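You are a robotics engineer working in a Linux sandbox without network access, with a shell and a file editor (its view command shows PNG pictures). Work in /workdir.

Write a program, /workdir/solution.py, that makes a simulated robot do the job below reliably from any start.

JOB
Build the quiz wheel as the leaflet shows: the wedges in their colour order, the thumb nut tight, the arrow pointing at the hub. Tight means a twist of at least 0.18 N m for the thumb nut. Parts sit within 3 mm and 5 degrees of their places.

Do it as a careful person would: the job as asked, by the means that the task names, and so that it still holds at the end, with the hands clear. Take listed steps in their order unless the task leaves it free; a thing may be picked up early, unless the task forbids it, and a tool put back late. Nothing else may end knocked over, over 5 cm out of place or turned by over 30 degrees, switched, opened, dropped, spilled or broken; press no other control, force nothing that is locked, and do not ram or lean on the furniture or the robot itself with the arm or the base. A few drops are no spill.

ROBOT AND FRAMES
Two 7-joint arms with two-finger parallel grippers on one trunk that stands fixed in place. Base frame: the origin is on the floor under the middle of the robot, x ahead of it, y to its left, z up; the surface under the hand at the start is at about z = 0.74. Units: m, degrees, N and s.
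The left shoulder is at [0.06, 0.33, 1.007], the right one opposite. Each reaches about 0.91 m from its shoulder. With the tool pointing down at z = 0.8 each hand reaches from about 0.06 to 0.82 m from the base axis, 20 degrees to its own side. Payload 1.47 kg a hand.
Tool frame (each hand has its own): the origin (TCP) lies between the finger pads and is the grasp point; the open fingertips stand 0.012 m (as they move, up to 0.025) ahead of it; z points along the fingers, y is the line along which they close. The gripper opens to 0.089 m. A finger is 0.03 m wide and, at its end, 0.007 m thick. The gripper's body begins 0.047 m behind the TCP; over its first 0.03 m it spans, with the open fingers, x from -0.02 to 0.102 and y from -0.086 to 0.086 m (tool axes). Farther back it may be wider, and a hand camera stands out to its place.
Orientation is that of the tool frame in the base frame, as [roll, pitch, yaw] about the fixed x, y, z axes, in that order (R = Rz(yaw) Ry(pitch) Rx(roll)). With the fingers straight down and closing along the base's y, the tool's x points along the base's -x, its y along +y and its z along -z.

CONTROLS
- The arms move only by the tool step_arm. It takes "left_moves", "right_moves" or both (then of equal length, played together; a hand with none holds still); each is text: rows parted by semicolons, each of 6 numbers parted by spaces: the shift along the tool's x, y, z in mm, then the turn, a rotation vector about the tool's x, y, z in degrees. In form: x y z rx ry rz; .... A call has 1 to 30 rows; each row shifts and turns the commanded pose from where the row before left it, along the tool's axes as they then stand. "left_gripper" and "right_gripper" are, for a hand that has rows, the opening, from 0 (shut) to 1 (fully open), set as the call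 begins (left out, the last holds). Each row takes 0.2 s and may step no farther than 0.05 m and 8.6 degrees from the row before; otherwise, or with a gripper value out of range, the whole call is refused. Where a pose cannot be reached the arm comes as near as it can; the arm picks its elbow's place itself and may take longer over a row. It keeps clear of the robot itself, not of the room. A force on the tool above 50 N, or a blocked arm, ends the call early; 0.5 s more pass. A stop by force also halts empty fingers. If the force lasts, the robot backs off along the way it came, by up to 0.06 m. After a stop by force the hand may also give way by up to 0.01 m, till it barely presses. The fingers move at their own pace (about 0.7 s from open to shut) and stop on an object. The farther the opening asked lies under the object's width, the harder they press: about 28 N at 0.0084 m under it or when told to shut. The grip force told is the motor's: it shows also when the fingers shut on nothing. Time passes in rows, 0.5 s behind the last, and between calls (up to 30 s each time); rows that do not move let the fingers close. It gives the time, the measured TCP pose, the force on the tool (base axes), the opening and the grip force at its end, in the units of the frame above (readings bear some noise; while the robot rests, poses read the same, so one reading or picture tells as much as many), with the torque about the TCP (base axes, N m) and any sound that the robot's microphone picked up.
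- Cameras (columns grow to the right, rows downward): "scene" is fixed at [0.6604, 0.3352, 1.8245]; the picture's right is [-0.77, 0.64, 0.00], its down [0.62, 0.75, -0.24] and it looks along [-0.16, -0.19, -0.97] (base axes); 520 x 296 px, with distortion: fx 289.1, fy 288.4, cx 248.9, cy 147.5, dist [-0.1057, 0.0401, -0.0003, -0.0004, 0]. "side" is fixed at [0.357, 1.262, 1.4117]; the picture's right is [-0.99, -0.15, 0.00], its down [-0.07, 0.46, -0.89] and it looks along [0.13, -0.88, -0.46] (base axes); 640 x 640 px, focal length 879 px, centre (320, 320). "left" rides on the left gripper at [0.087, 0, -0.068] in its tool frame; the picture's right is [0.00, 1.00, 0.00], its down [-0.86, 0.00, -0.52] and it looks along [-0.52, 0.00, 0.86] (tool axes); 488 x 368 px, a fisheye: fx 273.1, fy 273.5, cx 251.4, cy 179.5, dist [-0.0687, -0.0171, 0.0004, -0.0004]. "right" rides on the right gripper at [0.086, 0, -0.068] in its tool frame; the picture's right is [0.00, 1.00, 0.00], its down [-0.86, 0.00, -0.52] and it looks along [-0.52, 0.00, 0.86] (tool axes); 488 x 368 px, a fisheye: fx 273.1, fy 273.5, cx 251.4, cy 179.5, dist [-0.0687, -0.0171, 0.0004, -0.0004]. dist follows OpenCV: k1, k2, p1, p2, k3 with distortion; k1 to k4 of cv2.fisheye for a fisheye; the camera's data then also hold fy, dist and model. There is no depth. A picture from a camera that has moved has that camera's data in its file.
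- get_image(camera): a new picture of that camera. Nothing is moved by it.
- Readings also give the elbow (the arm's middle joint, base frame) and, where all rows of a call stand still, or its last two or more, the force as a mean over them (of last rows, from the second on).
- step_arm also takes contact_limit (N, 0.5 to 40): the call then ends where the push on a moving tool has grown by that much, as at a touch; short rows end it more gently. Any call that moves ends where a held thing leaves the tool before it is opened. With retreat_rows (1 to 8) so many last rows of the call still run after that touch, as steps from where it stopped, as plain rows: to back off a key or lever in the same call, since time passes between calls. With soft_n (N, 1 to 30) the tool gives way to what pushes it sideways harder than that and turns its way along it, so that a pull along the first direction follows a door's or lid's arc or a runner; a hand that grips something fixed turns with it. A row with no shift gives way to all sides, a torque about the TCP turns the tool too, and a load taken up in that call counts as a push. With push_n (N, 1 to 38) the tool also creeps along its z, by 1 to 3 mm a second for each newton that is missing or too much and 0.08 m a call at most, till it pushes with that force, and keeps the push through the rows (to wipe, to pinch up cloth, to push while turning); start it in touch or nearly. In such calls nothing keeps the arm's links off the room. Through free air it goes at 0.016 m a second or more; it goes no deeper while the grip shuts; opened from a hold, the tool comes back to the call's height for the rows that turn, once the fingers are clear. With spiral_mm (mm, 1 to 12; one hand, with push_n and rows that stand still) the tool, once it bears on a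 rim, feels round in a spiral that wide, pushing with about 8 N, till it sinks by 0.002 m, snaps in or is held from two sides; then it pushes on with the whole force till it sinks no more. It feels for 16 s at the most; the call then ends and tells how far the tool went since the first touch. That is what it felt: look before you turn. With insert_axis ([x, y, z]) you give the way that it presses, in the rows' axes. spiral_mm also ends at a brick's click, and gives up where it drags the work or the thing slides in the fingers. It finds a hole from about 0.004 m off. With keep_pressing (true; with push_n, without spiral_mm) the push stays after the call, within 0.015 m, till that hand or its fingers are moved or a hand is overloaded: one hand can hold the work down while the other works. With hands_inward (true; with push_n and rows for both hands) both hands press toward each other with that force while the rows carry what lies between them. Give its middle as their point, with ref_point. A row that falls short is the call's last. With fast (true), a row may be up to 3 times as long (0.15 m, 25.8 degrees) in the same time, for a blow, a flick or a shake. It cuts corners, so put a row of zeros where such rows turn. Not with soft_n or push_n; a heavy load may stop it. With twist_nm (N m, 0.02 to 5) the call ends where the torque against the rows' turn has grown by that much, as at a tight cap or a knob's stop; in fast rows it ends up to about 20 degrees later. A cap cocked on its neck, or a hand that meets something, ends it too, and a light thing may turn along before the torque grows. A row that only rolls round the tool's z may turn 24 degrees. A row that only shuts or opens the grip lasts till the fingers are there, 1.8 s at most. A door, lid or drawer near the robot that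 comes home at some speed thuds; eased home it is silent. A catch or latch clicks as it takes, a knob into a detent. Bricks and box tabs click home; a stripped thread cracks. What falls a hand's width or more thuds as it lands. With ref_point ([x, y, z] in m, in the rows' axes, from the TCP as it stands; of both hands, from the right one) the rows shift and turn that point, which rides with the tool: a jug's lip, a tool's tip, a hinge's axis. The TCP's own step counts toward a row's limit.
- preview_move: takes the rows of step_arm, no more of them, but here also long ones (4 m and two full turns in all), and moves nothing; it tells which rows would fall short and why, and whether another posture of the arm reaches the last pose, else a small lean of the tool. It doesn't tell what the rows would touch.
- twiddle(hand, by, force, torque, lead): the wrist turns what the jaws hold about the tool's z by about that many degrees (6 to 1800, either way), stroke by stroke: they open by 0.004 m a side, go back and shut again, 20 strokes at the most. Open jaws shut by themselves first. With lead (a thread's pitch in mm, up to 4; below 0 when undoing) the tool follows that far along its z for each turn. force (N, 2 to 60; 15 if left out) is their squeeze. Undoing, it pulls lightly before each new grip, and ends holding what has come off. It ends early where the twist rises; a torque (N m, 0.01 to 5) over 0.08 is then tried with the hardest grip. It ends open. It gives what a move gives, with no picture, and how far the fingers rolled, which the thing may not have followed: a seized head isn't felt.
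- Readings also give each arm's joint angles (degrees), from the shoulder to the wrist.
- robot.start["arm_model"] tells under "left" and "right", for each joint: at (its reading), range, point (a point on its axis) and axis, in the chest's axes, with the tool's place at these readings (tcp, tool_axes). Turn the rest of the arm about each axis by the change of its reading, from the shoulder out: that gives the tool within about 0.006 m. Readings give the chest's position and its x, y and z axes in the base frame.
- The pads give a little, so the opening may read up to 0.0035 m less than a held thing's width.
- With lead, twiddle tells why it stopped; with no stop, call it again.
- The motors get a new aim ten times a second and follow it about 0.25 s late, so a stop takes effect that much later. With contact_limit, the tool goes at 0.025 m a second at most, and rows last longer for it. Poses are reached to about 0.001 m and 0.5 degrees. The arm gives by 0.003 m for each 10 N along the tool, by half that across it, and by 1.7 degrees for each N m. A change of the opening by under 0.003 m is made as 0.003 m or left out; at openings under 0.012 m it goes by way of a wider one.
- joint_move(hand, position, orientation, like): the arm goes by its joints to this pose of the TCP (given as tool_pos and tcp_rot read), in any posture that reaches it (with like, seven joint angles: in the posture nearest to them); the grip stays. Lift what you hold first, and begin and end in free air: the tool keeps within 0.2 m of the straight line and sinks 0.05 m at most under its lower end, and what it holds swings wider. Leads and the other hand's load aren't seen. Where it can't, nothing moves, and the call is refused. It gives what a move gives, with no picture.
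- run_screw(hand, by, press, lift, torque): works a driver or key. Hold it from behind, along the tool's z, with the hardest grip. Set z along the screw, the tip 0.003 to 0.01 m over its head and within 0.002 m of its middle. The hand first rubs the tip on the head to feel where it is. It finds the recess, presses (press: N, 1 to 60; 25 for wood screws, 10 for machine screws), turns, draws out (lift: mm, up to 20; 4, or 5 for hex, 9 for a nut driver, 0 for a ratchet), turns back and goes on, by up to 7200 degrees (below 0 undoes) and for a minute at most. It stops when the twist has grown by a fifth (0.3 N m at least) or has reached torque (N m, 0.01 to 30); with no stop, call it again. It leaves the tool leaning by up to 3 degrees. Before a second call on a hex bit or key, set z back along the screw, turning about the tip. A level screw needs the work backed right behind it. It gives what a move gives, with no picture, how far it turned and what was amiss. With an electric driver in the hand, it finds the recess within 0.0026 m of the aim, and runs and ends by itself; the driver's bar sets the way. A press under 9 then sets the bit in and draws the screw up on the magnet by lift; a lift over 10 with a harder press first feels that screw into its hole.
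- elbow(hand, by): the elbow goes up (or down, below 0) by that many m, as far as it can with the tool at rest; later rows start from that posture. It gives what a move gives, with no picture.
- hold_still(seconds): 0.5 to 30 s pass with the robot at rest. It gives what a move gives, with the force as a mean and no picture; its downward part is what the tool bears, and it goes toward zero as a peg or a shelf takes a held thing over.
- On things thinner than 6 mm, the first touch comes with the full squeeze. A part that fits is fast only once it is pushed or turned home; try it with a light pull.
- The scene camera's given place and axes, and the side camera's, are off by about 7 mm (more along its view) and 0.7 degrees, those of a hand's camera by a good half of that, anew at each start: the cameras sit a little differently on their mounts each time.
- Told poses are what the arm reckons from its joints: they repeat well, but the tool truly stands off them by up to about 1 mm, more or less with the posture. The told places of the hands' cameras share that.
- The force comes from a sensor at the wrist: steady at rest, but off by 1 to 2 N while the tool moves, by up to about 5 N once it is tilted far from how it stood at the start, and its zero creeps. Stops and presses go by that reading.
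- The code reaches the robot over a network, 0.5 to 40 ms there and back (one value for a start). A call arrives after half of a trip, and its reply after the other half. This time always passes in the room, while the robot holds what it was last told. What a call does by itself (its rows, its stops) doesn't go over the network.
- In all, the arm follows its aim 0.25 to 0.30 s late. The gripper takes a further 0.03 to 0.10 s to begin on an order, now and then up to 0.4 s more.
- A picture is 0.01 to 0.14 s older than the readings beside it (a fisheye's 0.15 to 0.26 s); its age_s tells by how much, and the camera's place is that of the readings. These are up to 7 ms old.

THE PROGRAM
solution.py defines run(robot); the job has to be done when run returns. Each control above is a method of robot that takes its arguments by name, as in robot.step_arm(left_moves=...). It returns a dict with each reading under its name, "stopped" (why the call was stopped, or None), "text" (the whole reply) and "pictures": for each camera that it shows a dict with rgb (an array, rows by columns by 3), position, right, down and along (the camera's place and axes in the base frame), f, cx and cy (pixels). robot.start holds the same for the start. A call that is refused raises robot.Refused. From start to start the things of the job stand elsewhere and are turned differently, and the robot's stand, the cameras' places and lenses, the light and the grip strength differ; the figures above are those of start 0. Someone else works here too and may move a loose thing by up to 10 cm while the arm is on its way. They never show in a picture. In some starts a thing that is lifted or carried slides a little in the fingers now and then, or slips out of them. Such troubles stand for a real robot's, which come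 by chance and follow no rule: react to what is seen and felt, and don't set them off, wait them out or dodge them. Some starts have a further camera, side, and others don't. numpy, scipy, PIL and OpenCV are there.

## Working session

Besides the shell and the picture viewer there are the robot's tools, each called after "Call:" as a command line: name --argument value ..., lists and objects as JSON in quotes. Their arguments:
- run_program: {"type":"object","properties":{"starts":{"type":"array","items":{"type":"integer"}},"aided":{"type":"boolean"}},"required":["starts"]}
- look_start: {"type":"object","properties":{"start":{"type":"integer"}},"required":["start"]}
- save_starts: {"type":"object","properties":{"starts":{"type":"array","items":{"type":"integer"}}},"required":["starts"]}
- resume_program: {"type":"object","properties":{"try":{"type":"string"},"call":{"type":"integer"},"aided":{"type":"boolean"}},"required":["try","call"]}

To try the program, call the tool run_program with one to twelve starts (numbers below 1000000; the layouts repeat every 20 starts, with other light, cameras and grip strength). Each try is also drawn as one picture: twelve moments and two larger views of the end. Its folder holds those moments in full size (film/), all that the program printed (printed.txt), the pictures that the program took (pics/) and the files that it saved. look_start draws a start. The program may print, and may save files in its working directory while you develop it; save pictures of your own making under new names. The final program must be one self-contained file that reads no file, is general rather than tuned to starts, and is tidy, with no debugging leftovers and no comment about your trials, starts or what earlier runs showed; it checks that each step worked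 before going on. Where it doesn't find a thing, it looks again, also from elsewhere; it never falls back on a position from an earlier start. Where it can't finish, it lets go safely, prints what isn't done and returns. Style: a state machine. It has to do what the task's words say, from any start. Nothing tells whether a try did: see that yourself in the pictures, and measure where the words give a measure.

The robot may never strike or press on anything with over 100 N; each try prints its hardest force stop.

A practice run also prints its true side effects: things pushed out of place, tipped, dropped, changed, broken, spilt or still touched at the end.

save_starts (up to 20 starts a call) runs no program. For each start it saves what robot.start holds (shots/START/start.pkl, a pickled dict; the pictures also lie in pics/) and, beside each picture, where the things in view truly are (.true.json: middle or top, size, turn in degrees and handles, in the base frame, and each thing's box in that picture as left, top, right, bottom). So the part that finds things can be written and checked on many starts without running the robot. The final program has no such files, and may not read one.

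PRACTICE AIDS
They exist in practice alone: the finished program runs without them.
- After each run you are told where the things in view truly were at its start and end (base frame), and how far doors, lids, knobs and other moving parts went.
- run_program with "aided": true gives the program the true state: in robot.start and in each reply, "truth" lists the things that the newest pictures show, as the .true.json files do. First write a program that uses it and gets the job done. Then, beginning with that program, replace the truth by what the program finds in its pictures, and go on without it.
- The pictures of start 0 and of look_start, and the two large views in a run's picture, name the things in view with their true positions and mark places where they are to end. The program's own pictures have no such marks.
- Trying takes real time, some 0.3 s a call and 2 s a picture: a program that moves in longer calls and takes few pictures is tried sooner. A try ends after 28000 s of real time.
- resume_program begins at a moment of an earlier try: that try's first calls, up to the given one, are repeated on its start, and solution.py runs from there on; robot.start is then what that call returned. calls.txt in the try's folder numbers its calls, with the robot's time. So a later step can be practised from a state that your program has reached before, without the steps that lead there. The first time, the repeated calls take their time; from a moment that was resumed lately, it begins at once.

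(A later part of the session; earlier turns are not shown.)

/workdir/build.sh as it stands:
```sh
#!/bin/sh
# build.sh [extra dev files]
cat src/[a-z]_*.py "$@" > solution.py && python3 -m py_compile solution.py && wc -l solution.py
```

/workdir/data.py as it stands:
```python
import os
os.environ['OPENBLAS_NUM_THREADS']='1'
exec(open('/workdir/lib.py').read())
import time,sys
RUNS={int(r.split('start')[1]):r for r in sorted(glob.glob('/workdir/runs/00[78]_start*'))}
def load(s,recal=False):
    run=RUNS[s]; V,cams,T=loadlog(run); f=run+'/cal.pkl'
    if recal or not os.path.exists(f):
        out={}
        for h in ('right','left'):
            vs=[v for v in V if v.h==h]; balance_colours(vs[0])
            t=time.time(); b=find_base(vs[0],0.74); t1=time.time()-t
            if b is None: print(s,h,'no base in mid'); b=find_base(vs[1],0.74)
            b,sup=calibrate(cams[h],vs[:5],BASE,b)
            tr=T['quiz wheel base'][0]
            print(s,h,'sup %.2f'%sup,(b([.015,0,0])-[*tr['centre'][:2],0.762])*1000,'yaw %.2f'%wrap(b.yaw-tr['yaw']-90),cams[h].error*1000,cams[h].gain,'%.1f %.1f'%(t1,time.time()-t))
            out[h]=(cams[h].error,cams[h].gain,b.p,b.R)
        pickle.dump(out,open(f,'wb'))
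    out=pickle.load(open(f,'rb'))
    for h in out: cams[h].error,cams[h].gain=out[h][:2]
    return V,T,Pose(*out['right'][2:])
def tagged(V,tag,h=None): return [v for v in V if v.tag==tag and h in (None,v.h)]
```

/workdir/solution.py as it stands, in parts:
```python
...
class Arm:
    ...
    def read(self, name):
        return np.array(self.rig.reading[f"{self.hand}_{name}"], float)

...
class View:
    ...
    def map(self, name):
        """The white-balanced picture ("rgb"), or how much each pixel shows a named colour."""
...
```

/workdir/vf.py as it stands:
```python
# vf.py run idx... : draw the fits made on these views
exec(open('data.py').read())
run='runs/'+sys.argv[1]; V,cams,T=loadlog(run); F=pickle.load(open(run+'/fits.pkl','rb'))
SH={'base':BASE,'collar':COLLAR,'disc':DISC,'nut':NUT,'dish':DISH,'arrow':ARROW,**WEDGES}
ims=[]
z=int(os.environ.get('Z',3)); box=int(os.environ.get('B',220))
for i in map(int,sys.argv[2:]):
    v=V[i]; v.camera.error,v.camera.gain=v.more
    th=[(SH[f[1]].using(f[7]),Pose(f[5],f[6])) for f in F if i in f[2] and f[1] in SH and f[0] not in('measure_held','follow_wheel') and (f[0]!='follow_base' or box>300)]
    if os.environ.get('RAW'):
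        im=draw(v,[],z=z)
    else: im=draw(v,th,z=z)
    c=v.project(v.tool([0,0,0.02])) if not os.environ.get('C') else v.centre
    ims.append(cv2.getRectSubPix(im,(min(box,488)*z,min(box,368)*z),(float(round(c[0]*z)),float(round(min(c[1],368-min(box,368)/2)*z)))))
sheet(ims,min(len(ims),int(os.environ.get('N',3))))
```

```bash
cd /workdir && cat src/d_fit.py
```

```text
# ---------------------------------------------------------------- fitting shapes to pictures

# Hue, the hue's half width, and the saturations between which a colour fades in.
COLOURS = {"red": (358, 13, 0.35, 0.6), "yellow": (47, 8, 0.6, 0.8), "green": (130, 35, 0.25, 0.5),
           "blue": (224, 22, 0.3, 0.55), "wood": (36, 14, 0.1, 0.25),
           "reddish": (6, 24, 0.35, 0.6), "yellowish": (42, 15, 0.6, 0.8),
           "faint red": (358, 16, 0.2, 0.35), "faint yellow": (47, 11, 0.3, 0.45),
           "faint green": (130, 35, 0.15, 0.3), "faint blue": (224, 22, 0.2, 0.35)}


def ramp(value, low, high):
    return np.clip((value - low) / (high - low), 0, 1)


def colour_score(rgb, name):
    """From 0 to 1, how well each pixel shows the named colour."""
    hsv = cv2.cvtColor(cv2.GaussianBlur(rgb, (0, 0), 0.6), cv2.COLOR_RGB2HSV)
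    hue, saturation, value = np.moveaxis(hsv, -1, 0)
    if name == "black":
        score = ramp(value, 85, 55) * ramp(saturation * value, 28, 16)
    elif name == "pale":
        score = ramp(value, 35, 60) * ramp(saturation, 0.28, 0.16)
    elif name == "steel":
        score = np.maximum(ramp(value, 140, 110), ramp(saturation, 0.28, 0.16))
    elif name == "orange":
        score = (ramp(saturation * (1 - hue / 60), 0.33, 0.42) * ramp(hue, 9, 14)
                 * ramp(value, 15, 35))
    else:
        middle, spread, low, high = COLOURS[name]
        score = (ramp(np.abs(wrap(hue - middle)), spread + 3, spread - 3)
                 * ramp(saturation, low, high) * ramp(value, 15, 35))
    return score.astype(np.float32)


class Shape:
    """A part as prisms. Its colour helps to tell its edges from others: by "outline" only
    those against the background count, by "top" those of its top faces, by "all" both.
    The edges show so far inside the true ones as trim tells."""

    def __init__(self, prisms, colour, edges, caps=(), trim=0.0):
        self.prisms, self.colour, self.edges, self.caps, self.trim = prisms, colour, edges, caps, trim
        self.solids = [prism for prism in prisms if not prism.hole] + list(caps)
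        self.cloud = np.vstack([part for solid in self.solids
                                for part in (solid.corners, solid.points[~solid.upright])])

    @property
    def members(self):
        return [(self, Pose())]

    def using(self, edges, trim=0.0, colour=None):
        return Shape(self.prisms, colour or self.colour, edges, self.caps, trim)

    def entry(self, pose, eye, points):
        back = pose.inverse()
        return np.min([solid.entry(back(eye), back(points)) for solid in self.solids], 0)

    def corners(self, pose):
        return pose(np.vstack([solid.corners for solid in self.solids]))

    def contour(self, pose, view, others=()):
        """Visible edge points in the shape's own frame, with their pixels and outward normals."""
        eye = pose.inverse()(view.pose.p)
        found = []
        for prism in self.prisms:
            ahead = (prism.normals @ eye - prism.offsets)[prism.faces]
            facing = ahead > 0
            outline = facing.sum(1) == 1
            sight = np.linalg.norm(prism.points - eye, axis=1)
            side_pixels = view.focal[0] * prism.height * ahead[:, 0] / sight ** 2
            rim = prism.on_top & facing[:, 1]
            if prism.hole:
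                keep = rim
            elif self.edges == "outline":
                keep = outline
            else:
                keep = rim & ((side_pixels < 0.4) | (side_pixels > 4))
                if self.edges == "all":
                    keep |= outline & ~rim & (side_pixels > 0.4) | outline & prism.upright
            points, tangents = prism.points[keep], prism.tangents[keep]
            across = unit(np.cross(tangents, points - eye))
            side = np.where(outline[:, None], prism.bulge, prism.normals[prism.faces[:, 0]])
            if prism.hole:
                side = -prism.normals[prism.faces[:, 0]]
            across *= np.where((across * side[keep]).sum(1) < 0, -1, 1)[:, None]
            free = np.ones(len(points), bool)
            for solid in self.solids:
                if solid is not prism and not prism.hole:
                    limit = np.inf if self.edges == "outline" else 0.995
                    for shift in (-0.0012, 0.0012):
                        free &= solid.entry(eye, points + shift * across) >= limit
            found.append(np.c_[points - self.trim * across, tangents, across][free])
        found = np.vstack(found)
        world = pose(found[:, :3])
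        if len(found):
            free = view.sees(world)
            for shape, where in others:
                blends = self.edges == "outline" and shape.colour == self.colour
                free &= shape.entry(where, view.pose.p, world) >= (np.inf if blends else 0.995)
            found, world = found[free], world[free]
        pixels = view.project(world)
        tangent = view.project(world + 1e-4 * found[:, 3:6] @ pose.R.T) - pixels
        across = view.project(world + 1e-4 * found[:, 6:9] @ pose.R.T) - pixels
        normals = unit(tangent[:, ::-1] * [1, -1])
        normals *= np.sign((normals * across).sum(1))[:, None]
        return found[:, :3], pixels, normals


class Group:
    """Shapes at fixed places in one frame, to be fitted as a whole."""

    def __init__(self, members):
        self.members = members


def find_edges(view, shape, pixels, normals, reach):
    """Offset of the likeliest edge along each normal, in pixels, and how clear it is."""
    steps = np.arange(-reach - 3, reach + 3.1, 0.5)
    lines = pixels[:, None] + steps[None, :, None] * normals[:, None]
    aside = normals[:, None, ::-1] * [1, -1]
    profile = sum(view.sample("rgb", lines + k * aside) for k in (-1, 0, 1)) / 3
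    slope = ndimage.gaussian_filter1d(profile, 1.4, axis=1, order=1) * 2
    level = ndimage.gaussian_filter1d(profile.max(2), 3, axis=1)
    strength = np.linalg.norm(slope, axis=2) * np.sqrt(120 / (level + 20))
    colour = view.sample(shape.colour, lines)
    inside, outside = colour[:, 2:-10], colour[:, 10:-2]
    if shape.edges == "outline":
        gate = np.maximum(inside, colour[:, :-12]) * (1 - np.minimum(outside, colour[:, 12:]))
    else:
        gate = np.maximum(inside, 0.6 * (shape.edges == "all")) * (1 - 0.5 * outside)
    middle, before, after = strength[:, 6:-6], strength[:, 5:-7], strength[:, 7:-5]
    clearness = (middle >= before) * (middle > after) * gate * np.sqrt(middle)
    best = np.argmax(clearness * np.exp(-0.5 * (steps[6:-6] / reach) ** 2), 1)
    pick = np.arange(len(pixels)), best
    bend = np.minimum(before[pick] - 2 * middle[pick] + after[pick], -1e-6)
    offset = steps[6:-6][best] + np.clip(0.25 * (before[pick] - after[pick]) / bend, -0.25, 0.25)
    return offset, ramp(clearness[pick], 0.7, 2.0)


class Fit:
    """A fitted pose, and the share of the shape's visible edges that the pictures bear out."""

    def __init__(self, pose, support, count):
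        self.pose, self.support, self.count = pose, support, count


def match_edges(shape, pose, views, reach, others):
    matches, members = [], shape.members
    for view, (member, place) in itertools.product(views, members):
        around = [(other, pose @ where) for other, where in members if where is not place]
        points, pixels, normals = member.contour(pose @ place, view, around + list(others))
        if len(points):
            offset, weight = find_edges(view, member, pixels, normals, reach)
            matches.append((view, place(points), pixels + offset[:, None] * normals, normals, weight))
    return matches


def solve(residuals, weights, start, prior, spread, scale):
    """Robust Gauss-Newton steps on residuals(x), with x drawn toward prior by spread."""
    x = np.array(start, float)
    base = residuals(x)
    jacobian = np.stack([(residuals(x + 1e-6 * e) - base) / 1e-6 for e in np.eye(len(x))], 1)
    stiffness = 1 / np.asarray(spread, float) ** 2
    step = np.zeros(len(x))
    for _ in range(5):
        w = weights / (1 + ((base + jacobian @ step) / scale) ** 2) ** 2 / max(scale, 1) ** 2
        step = -np.linalg.solve(jacobian.T @ (w[:, None] * jacobian) + np.diag(stiffness),
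                                jacobian.T @ (w * base) + stiffness * (x - prior))
    return x + step


def fit_shape(shape, guess, views, spread, reaches=(8, 5, 3, 2, 2), others=(), axes=np.eye(3)):
    """Move a shape from guess till its edges meet those in the views. spread holds how far
    it may be off: metres along the three axes, then degrees about them."""
    spread = np.r_[spread[:3], np.radians(spread[3:]), 0.15]
    x = np.zeros(7)

    def placed(v):
        return guess.nudged(np.r_[axes @ v[:3], axes @ v[3:6]])

    for reach in reaches:
        matches = match_edges(shape, placed(x), views, reach, others)
        if not matches:
            return Fit(guess, 0.0, 0)

        def residuals(v):
            pose = placed(v)
            return np.concatenate([((view.project(pose(points)) - seen) * normals).sum(1) + v[6]
                                   for view, points, seen, normals, _ in matches])

        weights = np.concatenate([match[4] for match in matches])
        x = solve(residuals, weights, x, np.zeros(7), spread, reach / 2)
    near = weights * ramp(np.abs(residuals(x)), 1.4, 0.7)
    return Fit(placed(x), near.mean(), len(near))


def track(shape, guesses, view, spread, others=(), axes=np.eye(3)):
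    """Fit a shape close to the first guess; where that fit is poor, try wide around them all."""
    near = fit_shape(shape, guesses[0], [view], spread, (5, 3, 2, 2), others, axes)
    if near.support > 0.9:
        return near
    fits = [fit_shape(shape, guess, [view], 2.5 * np.array(spread), (18, 13, 9, 6, 4, 3, 2, 2), others, axes)
            for guess in guesses]
    far = max(fits, key=lambda fit: fit.support * (fit.count > 45))
    return far if far.count > 45 and far.support > max(0.7, near.support + 0.08) else near


def calibrate(camera, views, shape, guess):
    """Find the camera's mount error together with the pose of a level shape that stands
    still in all the views, at a known height. Gives that pose and its support."""
    spread = np.r_[[0.004] * 3, [0.008] * 3, 0.02, 0.02, 0.00001, 0.2, 0.2]
    x = np.r_[camera.error, np.zeros(5)]

    def placed(v):
        return guess.nudged(np.r_[v[6:9], 0, 0, v[9]])

    def residuals(v):
        mount, pose = Pose().nudged(v[:6]), placed(v)
        return np.concatenate([
            ((view.project(pose(points), view.told @ mount) - seen) * normals).sum(1) + v[10]
            for view, points, seen, normals, _ in matches])

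    for reach in (14, 10, 7, 5, 3, 2, 2):
        matches = match_edges(shape, placed(x), views, reach, ())
        weights = np.concatenate([match[4] for match in matches])
        x = solve(residuals, weights, x, np.zeros(len(x)), spread, reach / 2)
        camera.error = x[:6]
    return placed(x), (weights * ramp(np.abs(residuals(x)), 1.4, 0.7)).mean()
```

```bash
cd /workdir && B=260 Z=2 N=3 python3 vf.py 044_start330 35 37 44 && ls v/ | head -3
```

```text
a.png
all_left.jpg
all_right.jpg
```

View /workdir/v/a.png

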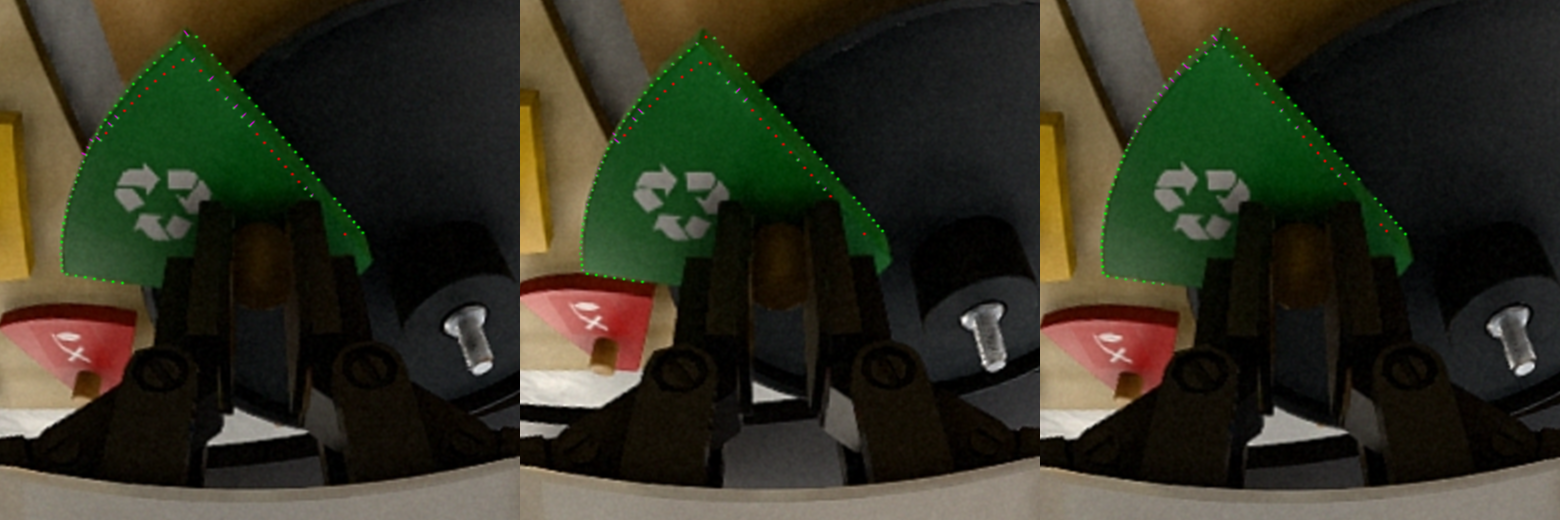

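```bash
cd /workdir && grep -H "slipped" runs/0{17,18,22,24,27,35,36,42,44}_*/printed.txt | sed 's/runs\///; s/\/printed.txt:Setback while trying to//' | awk -F: '{print $1": "$2}' | sed 's/ slipped out of the fingers.//' | cut -c1-110; ls -d runs/0{17,18,22,24,27,35,36,42,44}_* | wc -l
```

```text
017_start1 lay the wedges in their colour order:  the green wedge
017_start18 stand the arrow in its socket:  the arrow
018_start102 lay the wedges in their colour order:  the blue wedge
018_start102 lay the wedges in their colour order:  the red wedge
018_start102 lay the wedges in their colour order:  the blue wedge
018_start104 lay the wedges in their colour order:  the red wedge
018_start108 lay the wedges in their colour order:  the green wedge
018_start108 start the thumb nut on its thread:  the nut
018_start113 lay the wedges in their colour order:  the red wedge
018_start115 lay the wedges in their colour order:  the red wedge
018_start116 lay the wedges in their colour order:  the red wedge
018_start116 lay the wedges in their colour order:  the blue wedge
022_start123 lay the wedges in their colour order:  the blue wedge
022_start137 lay the wedges in their colour order:  the yellow wedge
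024_start143 put the dish on the axle:  the dish
024_start151 lay the wedges in their colour order:  the yellow wedge
024_start153 lay the wedges in their colour order:  the red wedge
027_start161 put the dish on the axle:  the dish
027_start161 put the hub disc on:  the disc
027_start166 lay the wedges in their colour order:  the yellow wedge
027_start169 put the dish on the axle:  the dish
027_start169 put the dish on the axle:  the dish
027_start169 lay the wedges in their colour order:  the green wedge
027_start174 lay the wedges in their colour order:  the blue wedge
035_start187 lay the wedges in their colour order:  the red wedge
035_start195 lay the wedges in their colour order:  the blue wedge
035_start195 lay the wedges in their colour order:  the blue wedge
036_start203 lay the wedges in their colour order:  the blue wedge
036_start206 lay the wedges in their colour order:  the red wedge
042_start306 lay the wedges in their colour order:  the red wedge
042_start306 put the hub disc on:  the disc
042_start308 put the hub disc on:  the disc
044_start329 put the hub disc on:  the disc
044_start329 put the hub disc on:  the disc
044_start331 put the dish on the axle:  the dish
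044_start331 stand the arrow in its socket:  the arrow
044_start336 stand the arrow in its socket:  the arrow
102
```

```bash
cd /workdir && cat src/f_find.py
```

```text
# ---------------------------------------------------------------- finding the parts

NEAREST = 0.17      # nothing of the job lies nearer to the robot than this x


def balance_colours(view):
    """Set the camera's colour gains so that the table reads grey."""
    brightest, darkest = view.raw.max(2), view.raw.min(2)
    pale = view.raw[(brightest > 70) & (brightest < 250) & (darkest > 0.75 * brightest)]
    if len(pale) > 1000:
        view.camera.gain = 1 / np.median(pale / pale.mean(1, keepdims=True), 0)
        view.maps.clear()


def level(shift, height, yaw):
    """The spread for fitting something that lies level."""
    return [shift, shift, height, 0.01, 0.01, yaw]


def loose(shift, degrees):
    """The spread for fitting something that may lean."""
    return [shift] * 3 + [degrees] * 3


def best_apart(fits, apart, count):
    """The likely fits that rest on so many edge points, best first, one to a place."""
    kept = []
    for fit in sorted(fits, key=lambda fit: -fit.support):
        if (fit.support > 0.5 and fit.count > count
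                and all(flat_distance(fit.pose.p, other.pose.p) > apart for other in kept)):
            kept.append(fit)
    return kept


def match_outline(view, colour, outline, height, yaws, least, hidden=0.0):
    """Level poses at which an outline has the colour just inside it and none just outside,
    leaving out what lies within the hidden radius."""
    cell = (view.pose.p[2] - height) / 90
    steps = np.arange(-120, 120) * cell
    points = view.on_plane(view.centre, height) + steps[None, :, None] * X + steps[:, None, None] * Y
    coarse = points[::4, ::4]
    seen = view.sees(coarse.reshape(-1, 3)).reshape(coarse.shape[:2])
    chart = (view.sample(colour, view.project(points)) - 0.5) * np.kron(seen, np.ones((4, 4)))
    size = np.linalg.norm(outline, axis=1).max()
    half, scores = int(size / cell) + 5, []
    shown = np.hypot(*np.mgrid[-half:half + 1, -half:half + 1]) * cell >= hidden
    for yaw in yaws:
        mask = np.zeros((2 * half + 1,) * 2, np.uint8)
        corners = outline @ turn(Z, yaw)[:2, :2].T / cell + half
        cv2.fillPoly(mask, [np.round(corners * 16).astype(np.int32)], 1, shift=4)
        inside = shown & (mask > 0) & (ndimage.distance_transform_edt(mask) < 3.5)
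        outside = shown & (mask == 0) & (ndimage.distance_transform_edt(1 - mask) < 3.5)
        stencil = inside / inside.sum() - outside / outside.sum()
        scores.append(cv2.filter2D(chart, -1, stencil, borderType=cv2.BORDER_CONSTANT))
    best, score, found = np.argmax(scores, 0), np.max(scores, 0), []
    while len(found) < 5 and score.max() > least:
        peak = np.unravel_index(np.argmax(score), score.shape)
        found.append(Pose(points[peak], turn(Z, yaws[best[peak]])))
        score[flat_distance(points, points[peak]) < 0.5 * size] = -1
    return found


def hole_contrast(view, spot, radius):
    """How much a spot on a level wooden face differs from the wood around it."""
    spots = spot + np.c_[np.vstack([[0, 0], circle(radius, 8)]), np.zeros(9)]
    colours = view.sample("rgb", view.project(spots))
    around = np.median(colours[1:], 0)
    return view.sees(spots[:1])[0] * np.abs(colours[0] / (around + 1) - 1).max()


def find_base(view, table, shape):
    """The base's pose, with the socket telling its ends apart; None if it is not in view.
    The shape is that of the base alone, or of the base with the dish that covers it."""
    middle, covered = BASE_OUTLINE.mean(0), len(shape.members) > 1
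    fits = []
    for guess in match_outline(view, "wood", BASE_OUTLINE - middle, table + BASE_HEIGHT,
                               range(-90, 90, 4), 0.45 - 0.1 * covered, 0.118 * covered):
        for half_turn in (0, 180):
            pose = guess @ Pose(R=turn(Z, half_turn)) @ Pose(-np.r_[middle, 0])
            fit = fit_shape(shape, pose, [view], level(0.01, 0.01, 5))
            socket = hole_contrast(view, fit.pose(SOCKET_DISTANCE * X), 0.014)
            if socket > 0.3 and fit.support > 0.7:
                fits.append(fit)
    return next((fit.pose for fit in best_apart(fits, 0.1, 110)), None)


def find_board(views, table):
    """The parts board's pose, with the arrow's holder telling its corners apart; or None."""
    best, best_score = None, 0.5
    for guess in match_outline(views[0], "wood", BOARD_OUTLINE, table + BOARD_HEIGHT,
                               range(-45, 45, 3), 0.3):
        for quarter in range(0, 360, 90):
            fit = fit_shape(BOARD, guess @ Pose(R=turn(Z, quarter)), views, level(0.01, 0.001, 4))
            holder = fit_shape(HOLDER, fit.pose @ HOLDER_PLACE, views, level(0.002, 0.001, 2), (3, 2))
            hole = np.mean([hole_contrast(view, holder.pose.p, 0.011) for view in views])
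            if fit.support > 0.5 and holder.support + hole > best_score:
                best, best_score = fit.pose, holder.support + hole
    return best


def find_dish(views, table):
    fits = [fit_shape(DISH, guess.shifted(-DISH_RIM * Z), views, [0.01, 0.01, 0.015, 4, 4, 0.01])
            for height in (0.02, 0.05)
            for guess in match_outline(views[0], "black", circle(0.1), table + height, [0], 0.5)]
    return best_apart(fits, 0.05, 100)


def leanings(*spreads):
    """Rotations that lean a thing by so many degrees, in so many directions each."""
    return [turn(along(360 * k / count), lean) for lean, count in spreads for k in range(count)]


def shows_face(views, shape, pose):
    """Whether a wedge's upper side bears the knob and the sign; its back is plain."""
    grid = np.mgrid[-0.026:0.045:0.002, -0.036:0.036:0.002, 0.005:0.006].reshape(3, -1).T
    side = pose(grid[shape.prisms[0].depth(grid) > 0.0035] + 0.005 * Z)
    colours = unit(np.vstack([view.sample("rgb", view.project(side[view.sees(side)])) for view in views]))
    return not len(colours) or np.mean(np.linalg.norm(colours - np.median(colours, 0), axis=1) > 0.12) > 0.06


def find_wedges(views, table, shape):
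    """Wedges of one colour, level or leaning, either side up. One may lie on another."""
    fits = []
    for height in (0.013, 0.05):
        for guess in match_outline(views[0], shape.colour, wedge_outline(), table + height,
                                   range(0, 360, 10), 0.4):
            for axes in leanings((0, 1), (35, 6)):
                if any(fit.support > 0.85 and flat_distance(fit.pose.p, guess.p) < 0.02 for fit in fits):
                    break
                fits.append(fit_shape(shape, Pose(guess.p - 0.007 * Z, axes @ guess.R), views,
                                      loose(0.01, 10), (10, 7, 5, 3, 2, 2)))
    fits = sorted(best_apart(fits, 0.035, 90), key=lambda fit: fit.pose.p[2])
    for k, fit in enumerate(fits):
        pose = fit.pose if shows_face(views, shape, fit.pose) else fit.pose @ WEDGE_OVER
        below = [(shape, lower.pose) for lower in fits[:k]]
        fits[k] = fit_shape(shape, pose, views, loose(0.005, 10), (5, 3, 2, 2), below)
    return best_apart(fits, 0.035, 90)


def blobs(view, mask, table, least, most):
    """The pixels of each patch in the mask that would cover between least and most m^2."""
    _, labels, stats, centres = cv2.connectedComponentsWithStats(mask.astype(np.uint8))
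    pixel_size = np.linalg.norm(view.on_plane(centres[1:], table + 0.02) - view.pose.p,
                                axis=1) / view.focal[0]
    areas = stats[1:, cv2.CC_STAT_AREA] * pixel_size ** 2
    return [np.argwhere(labels == 1 + index)[:, ::-1]
            for index in np.flatnonzero((areas > least) & (areas < most))]


def pair_blobs(views, found, table, miss):
    """Blobs of two views whose middles lie on rays that meet just above the table."""
    eyes = np.array([view.pose.p for view in views])
    rays = [[view.rays(blob.mean(0)) for blob in some] for view, some in zip(views, found)]
    for (first, a), (second, b) in itertools.product(*map(zip, found, rays)):
        lengths = np.linalg.lstsq(np.c_[a, -b], eyes[1] - eyes[0], rcond=None)[0]
        ends = eyes + lengths[:, None] * [a, b]
        if np.linalg.norm(ends[0] - ends[1]) < miss and -0.01 < ends[0, 2] - table < 0.1 and ends[0, 0] > NEAREST:
            yield ends.mean(0), (first, second)


def find_bores(view, table, shape):
    """Dark spots of about the size of a ring's bore, with the ring's colour around them."""
    radius = shape.prisms[1].offsets[0]
    rgb = cv2.GaussianBlur(view.map("rgb"), (0, 0), 0.7)
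    light = rgb.min(2) if shape.colour == "pale" else rgb.max(2)
    size = int(1.2 * radius * view.focal[0] / (view.pose.p[2] - table - 0.04)) + 2
    face = cv2.morphologyEx(light, cv2.MORPH_CLOSE,
                            cv2.getStructuringElement(cv2.MORPH_ELLIPSE, (2 * size + 1,) * 2))
    found = []
    for share in (0.66, 0.5, 0.8):
        for blob in blobs(view, (light < share * face) & (face > 45), table, 0.5 * radius ** 2, 5.7 * radius ** 2):
            spread = np.linalg.cholesky(np.cov(blob.T, bias=True) + 0.3 * np.eye(2))
            around = blob.mean(0) + circle(2.8, 16) @ spread.T
            if (view.sample(shape.colour, around).mean() > 0.6 and np.linalg.cond(spread) < 3.5
                    and all(np.linalg.norm(blob.mean(0) - other.mean(0)) > 2 for other in found)):
                found.append(blob)
    return found


def find_rings(views, table, shape):
    """Rings, level or leaning, found by their bores."""
    leans, fits = leanings((0, 1), (25, 6), (48, 10)), []

    def faces_cameras(pose):
        return all(angle_between(pose.R[:, 2], view.pose.p - pose.p) < 72 for view in views)

    for top, _ in pair_blobs(views, [find_bores(view, table, shape) for view in views], table, 0.003):
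        guesses = [Pose(top - axes[:, 2] * shape.prisms[1].height, axes) for axes in leans]
        for guess in filter(faces_cameras, guesses):
            fits.append(fit_shape(shape, guess, views, loose(0.004, 15), (5, 3, 2, 2)))
            if fits[-1].support > 0.93:
                break
    return best_apart([fit for fit in fits if faces_cameras(fit.pose)], 0.015, 50)


def find_arrow(views, table, others=()):
    """The arrow in any attitude, found by comparing its silhouette with the orange patches."""
    found = []
    for view in views:
        mask = view.map("orange") > 0.5
        for shape, pose in others:
            if shape.colour == "orange":
                hull = cv2.convexHull(view.project(shape.corners(pose)).astype(np.int32))
                mask &= cv2.fillConvexPoly(np.zeros(mask.shape, np.uint8), hull, 1) == 0
        found.append(blobs(view, mask, table, 0.0005, 0.004))
    grid = np.mgrid[-0.006:0.042:0.006, -0.012:0.013:0.006, 0.003:0.074:0.008].reshape(3, -1).T
    body = grid[np.max([solid.depth(grid) for solid in ARROW.solids], 0) > -0.0005]
    middle = body.mean(0)
    attitudes = Rotation.random(2500, random_state=0).as_matrix()
    guesses = [pose @ Pose(-0.022 * Z, turn(Z, yaw))
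               for shape, pose in others if shape is HOLDER for yaw in range(0, 360, 90)]
    for centre, patches in pair_blobs(views, found, table, 0.015):
        cost = np.zeros(len(attitudes))
        for view, patch in zip(views, patches):
            shadow = view.project(centre + (body - middle) @ attitudes.transpose(0, 2, 1))
            shadow += patch.mean(0) - shadow.mean(1, keepdims=True)
            cost += cKDTree(patch).query(shadow)[0].mean(1)
            for pixel in patch[::len(patch) // 30 + 1]:
                cost += np.linalg.norm(shadow - pixel, axis=2).min(1) / 30
        guesses += [Pose(centre - axes @ middle, axes) for axes in attitudes[np.argsort(cost)[:10]]]
    fits = [fit_shape(ARROW, guess, views, loose(0.03, 25), (12, 9, 6, 4, 3, 2, 2), others)
            for guess in guesses]
    return best_apart(fits, 0.1, 80)
```

```bash
cd /workdir && cat src/a_geom.py src/c_view.py
```

```text
"""Builds the quiz wheel: collar, dish, eight wedges, hub disc, thumb nut and arrow.

The parts are found by fitting their known shapes to pictures of the hand cameras, and are
joined by touch. A state machine (Job) runs the leaflet's steps, checks each one and tries
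it again after a setback. Units are metres, degrees and newtons.
"""
import enum
import functools
import itertools

import cv2
import numpy as np
from scipy import ndimage
from scipy.spatial import cKDTree
from scipy.spatial.transform import Rotation

X, Y, Z = np.eye(3)


# ---------------------------------------------------------------- geometry

def unit(v):
    return v / np.maximum(np.linalg.norm(v, axis=-1, keepdims=True), 1e-12)


def spin(vector):
    """Rotation matrix of a rotation vector in radians."""
    return cv2.Rodrigues(np.asarray(vector, float))[0]


def turn(axis, degrees):
    return spin(np.asarray(axis) * np.radians(degrees))


def spin_of(matrix):
    return Rotation.from_matrix(matrix).as_rotvec()


def align(a, b):
    """The least rotation that takes direction a to direction b."""
    normal = np.cross(a, b)
    if np.linalg.norm(normal) < 1e-9 and a @ b < 0:
        return turn(unit(np.cross(a, [0.36, 0.48, 0.8])), 180)
    return spin(unit(normal) * np.arctan2(np.linalg.norm(normal), a @ b))


def angle_between(a, b):
    return np.degrees(np.arctan2(np.linalg.norm(np.cross(a, b)), a @ b))


def heading(v):
    return np.degrees(np.arctan2(v[1], v[0]))


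def along(degrees):
    return turn(Z, degrees)[:, 0]


def wrap(degrees, period=360):
    return (degrees + period / 2) % period - period / 2


def flat_distance(a, b):
    return np.linalg.norm((np.asarray(a) - np.asarray(b))[..., :2], axis=-1)


class Pose:
    """A rigid placement: position p, and axes as the columns of R."""

    def __init__(self, p=(0, 0, 0), R=np.eye(3)):
        self.p = np.array(p, float)
        self.R = np.array(R, float)

    def __matmul__(self, other):
        return Pose(self.p + self.R @ other.p, self.R @ other.R)

    def __call__(self, points):
        return np.asarray(points) @ self.R.T + self.p

    def inverse(self):
        return Pose(-self.R.T @ self.p, self.R.T)

    def shifted(self, by):
        return Pose(self.p + by, self.R)

    def nudged(self, step):
        """Shifted by step[:3] and turned about its origin by step[3:], in the outer axes."""
        return Pose(self.p + step[:3], spin(step[3:6]) @ self.R)

    def levelled(self):
        return Pose(self.p, turn(Z, self.yaw))

    def toward(self, other, share):
        return Pose(self.p + share * (other.p - self.p),
                    self.R @ spin(share * spin_of(self.R.T @ other.R)))

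    def gap(self, other):
        """Distance in metres and angle in degrees to another pose."""
        return (np.linalg.norm(self.p - other.p),
                np.degrees(np.linalg.norm(spin_of(self.R.T @ other.R))))

    @property
    def yaw(self):
        return heading(self.R[:, 0])

    @property
    def tilt(self):
        return angle_between(self.R[:, 2], Z)


def circle(radius, count=48):
    angles = np.arange(count) * 2 * np.pi / count
    return radius * np.c_[np.cos(angles), np.sin(angles)]


def rectangle(x0, x1, y0, y1):
    return np.array([[x0, y0], [x1, y0], [x1, y1], [x0, y1]])


class Prism:
    """A convex outline (anticlockwise) drawn out along z, with sample points on its edges."""

    def __init__(self, outline, z0, z1, step=0.002, hole=False):
        outline = np.asarray(outline, float)
        n = len(outline)
        sides = np.roll(outline, -1, 0) - outline
        outward = unit(np.c_[sides[:, 1], -sides[:, 0], np.zeros(n)])
        self.hole, self.height = hole, z1 - z0
        self.normals = np.vstack([outward, Z, -Z])
        self.offsets = np.r_[(outward[:, :2] * outline).sum(1), z1, -z0]
        self.corners = np.vstack([np.c_[outline, np.full(n, z)] for z in (z0, z1)])
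        rows = []
        for i in range(n):
            j = (i + 1) % n
            low, high = self.corners[i], self.corners[n + i]
            for a, b, faces in ((high, self.corners[n + j], (i, n)),
                                (low, self.corners[j], (i, n + 1)),
                                (low, high, (i, (i - 1) % n))):
                count = max(1, round(np.linalg.norm(b - a) / step))
                rows += [np.r_[a + (b - a) * (k + 0.5) / count, unit(b - a), faces]
                         for k in range(count)]
        rows = np.array(rows)
        self.points, self.tangents = rows[:, :3], rows[:, 3:6]
        self.faces = rows[:, 6:].astype(int)
        self.bulge = unit(self.normals[self.faces].sum(1))
        self.on_top = self.faces[:, 1] == n
        self.upright = self.faces[:, 1] < n

    def entry(self, eye, points):
        """Where the rays from eye (0) through the points (1) enter; inf where they miss."""
        rate = (points - eye) @ self.normals.T
        rate[np.abs(rate) < 1e-12] = 1e-12
        t = (self.offsets - self.normals @ eye) / rate
        enter = np.where(rate < 0, t, 0).max(1)
        leave = np.where(rate > 0, t, np.inf).min(1)
        return np.where(enter < leave, enter, np.inf)

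    def depth(self, points):
        """How far inside the points are; negative outside."""
        return (self.offsets - points @ self.normals.T).min(-1)


# ---------------------------------------------------------------- pictures

class Camera:
    """What is learned about a hand camera: the error of its mount and its colour cast."""

    def __init__(self):
        self.error = np.zeros(6)
        self.gain = np.ones(3)


def finger_tip(width):
    """How far the fingertips stand ahead of the TCP at this opening."""
    return np.sqrt(0.055 ** 2 - (width / 2 - 0.009) ** 2) - 0.030


def finger_blocks(width):
    """The room that fingers and gripper body take up in the hand camera's picture."""
    inner, tip = width / 2, finger_tip(width)
    spans = [(0.0165, inner - 0.0005, inner + 0.009, tip + 0.0015),
             (0.0185, inner - 0.0005, inner + 0.018, tip - 0.019),
             (0.021, max(inner - 0.02, 0.0), inner + 0.04, tip - 0.048)]
    blocks = [Prism(rectangle(-x, x, *sorted((side * y0, side * y1))), -0.1, z, step=1)
              for x, y0, y1, z in spans for side in (-1, 1)]
    return blocks + [Prism(rectangle(-0.04, 0.04, -0.06, 0.06), -0.1, -0.046, step=1)]


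class View:
    """One picture of a fisheye hand camera, with the hand's pose and opening. The camera's
    place is reckoned from the hand's, so that what is seen can be reached as it is seen."""

    def __init__(self, picture, camera, tool, width):
        self.camera, self.tool = camera, tool
        self.raw = picture["rgb"].astype(np.float32)
        axes = np.c_[picture["right"], picture["down"], picture["along"]]
        self.told = Pose(tool(CAMERA_PLACE), Rotation.from_matrix(axes).as_matrix())
        self.focal = np.array([picture["f"], picture.get("fy", picture["f"])])
        self.centre = np.array([picture["cx"], picture["cy"]])
        self.dist = np.r_[np.asarray(picture["dist"], float)[3::-1], 1.0]
        self.fingers = finger_blocks(width)
        self.maps = {}

    @property
    def pose(self):
        return self.told @ Pose().nudged(self.camera.error)

    def project(self, points, pose=None):
        pose = pose or self.pose
        local = (np.asarray(points) - pose.p) @ pose.R
        radius = np.maximum(np.hypot(local[..., 0], local[..., 1]), 1e-9)
        theta = np.minimum(np.arctan2(radius, local[..., 2]), 1.5)
        bent = theta * np.polyval(self.dist, theta ** 2)
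        return local[..., :2] * (bent / radius)[..., None] * self.focal + self.centre

    def rays(self, pixels):
        offset = (np.asarray(pixels, float) - self.centre) / self.focal
        table = np.linspace(0, 1.4, 400)
        theta = np.interp(np.linalg.norm(offset, axis=-1),
                          table * np.polyval(self.dist, table ** 2), table)[..., None]
        return np.concatenate([unit(offset) * np.sin(theta), np.cos(theta)], -1) @ self.pose.R.T

    def on_plane(self, pixels, height):
        rays, eye = self.rays(pixels), self.pose.p
        return eye + rays * (height - eye[2]) / np.minimum(rays[..., 2:], -1e-3)

    def sees(self, points, margin=4):
        """Which points lie in the picture and are not behind the hand itself."""
        pixels = self.project(points)
        size = np.array(self.raw.shape[1::-1])
        good = ((pixels > margin) & (pixels < size - 1 - margin)).all(1)
        good &= np.linalg.norm((pixels - self.centre) / self.focal, axis=1) < 0.86
        to_tool = self.tool.inverse()
        eye, local = to_tool(self.pose.p), to_tool(points)
        for block in self.fingers:
            good &= block.entry(eye, local) > 1
        return good

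    def map(self, name):
        """The white-balanced picture ("rgb"), or how much each pixel shows a named colour."""
        if name not in self.maps:
            if name == "rgb":
                self.maps[name] = self.raw * self.camera.gain.astype(np.float32)
            else:
                self.maps[name] = colour_score(self.map("rgb"), name)
        return self.maps[name]

    def sample(self, name, pixels):
        image = self.map(name)
        pixels = np.asarray(pixels, np.float32)
        if pixels.size == 0:
            return np.zeros(pixels.shape[:-1] + image.shape[2:], np.float32)
        grid = pixels if pixels.ndim == 3 else pixels[None]
        values = cv2.remap(image, grid, None, cv2.INTER_LINEAR, borderMode=cv2.BORDER_REPLICATE)
        return values if pixels.ndim == 3 else values[0]
```

```bash
cd /workdir && ./build.sh && python3 - <<'E'
import ast,collections,re
s=open('solution.py').read(); t=ast.parse(s)
names=collections.Counter(re.findall(r'[A-Za-z_][A-Za-z_0-9]*',s))
defs=set()
for n in ast.walk(t):
    if isinstance(n,(ast.FunctionDef,ast.ClassDef)): defs.add(n.name)
    elif isinstance(n,ast.Name) and isinstance(n.ctx,ast.Store): defs.add(n.id)
    elif isinstance(n,ast.Attribute) and isinstance(n.ctx,ast.Store): defs.add(n.attr)
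    elif isinstance(n,ast.alias): defs.add((n.asname or n.name))
print('once:',sorted(d for d in defs if names[d]<2))
for f in ast.walk(t):
    if isinstance(f,ast.FunctionDef):
        loads={n.id for n in ast.walk(f) if isinstance(n,ast.Name) and isinstance(n.ctx,ast.Load)}
        st={n.id for n in ast.walk(f) if isinstance(n,ast.Name) and isinstance(n.ctx,ast.Store)}|{a.arg for a in f.args.args}
        u=st-loads-{'_','self'}
        if u: print(f.name,u)
print(max(map(len,s.split('\n'))))
print([l.strip() for l in s.split('\n') if 'print(' in l or 'open(' in l or 'truth' in l])
E
```

```text
1998 solution.py
once: ['__call__', '__matmul__', 'run', 'survey']
115
['print(f"The {arm.hand} hand could not withdraw: {setback}.")', 'print(f"Setback while trying to {state.value}: {setback}.")', 'print("Not done: " + "; ".join(step.value for step in undone) if undone else "The wheel is built.")']
```

```bash
cd /workdir && cp solution.py final_045.py && tail -5 solution.py
```

```text
        print("Not done: " + "; ".join(step.value for step in undone) if undone else "The wheel is built.")


def run(robot):
    Job(robot).work()
```

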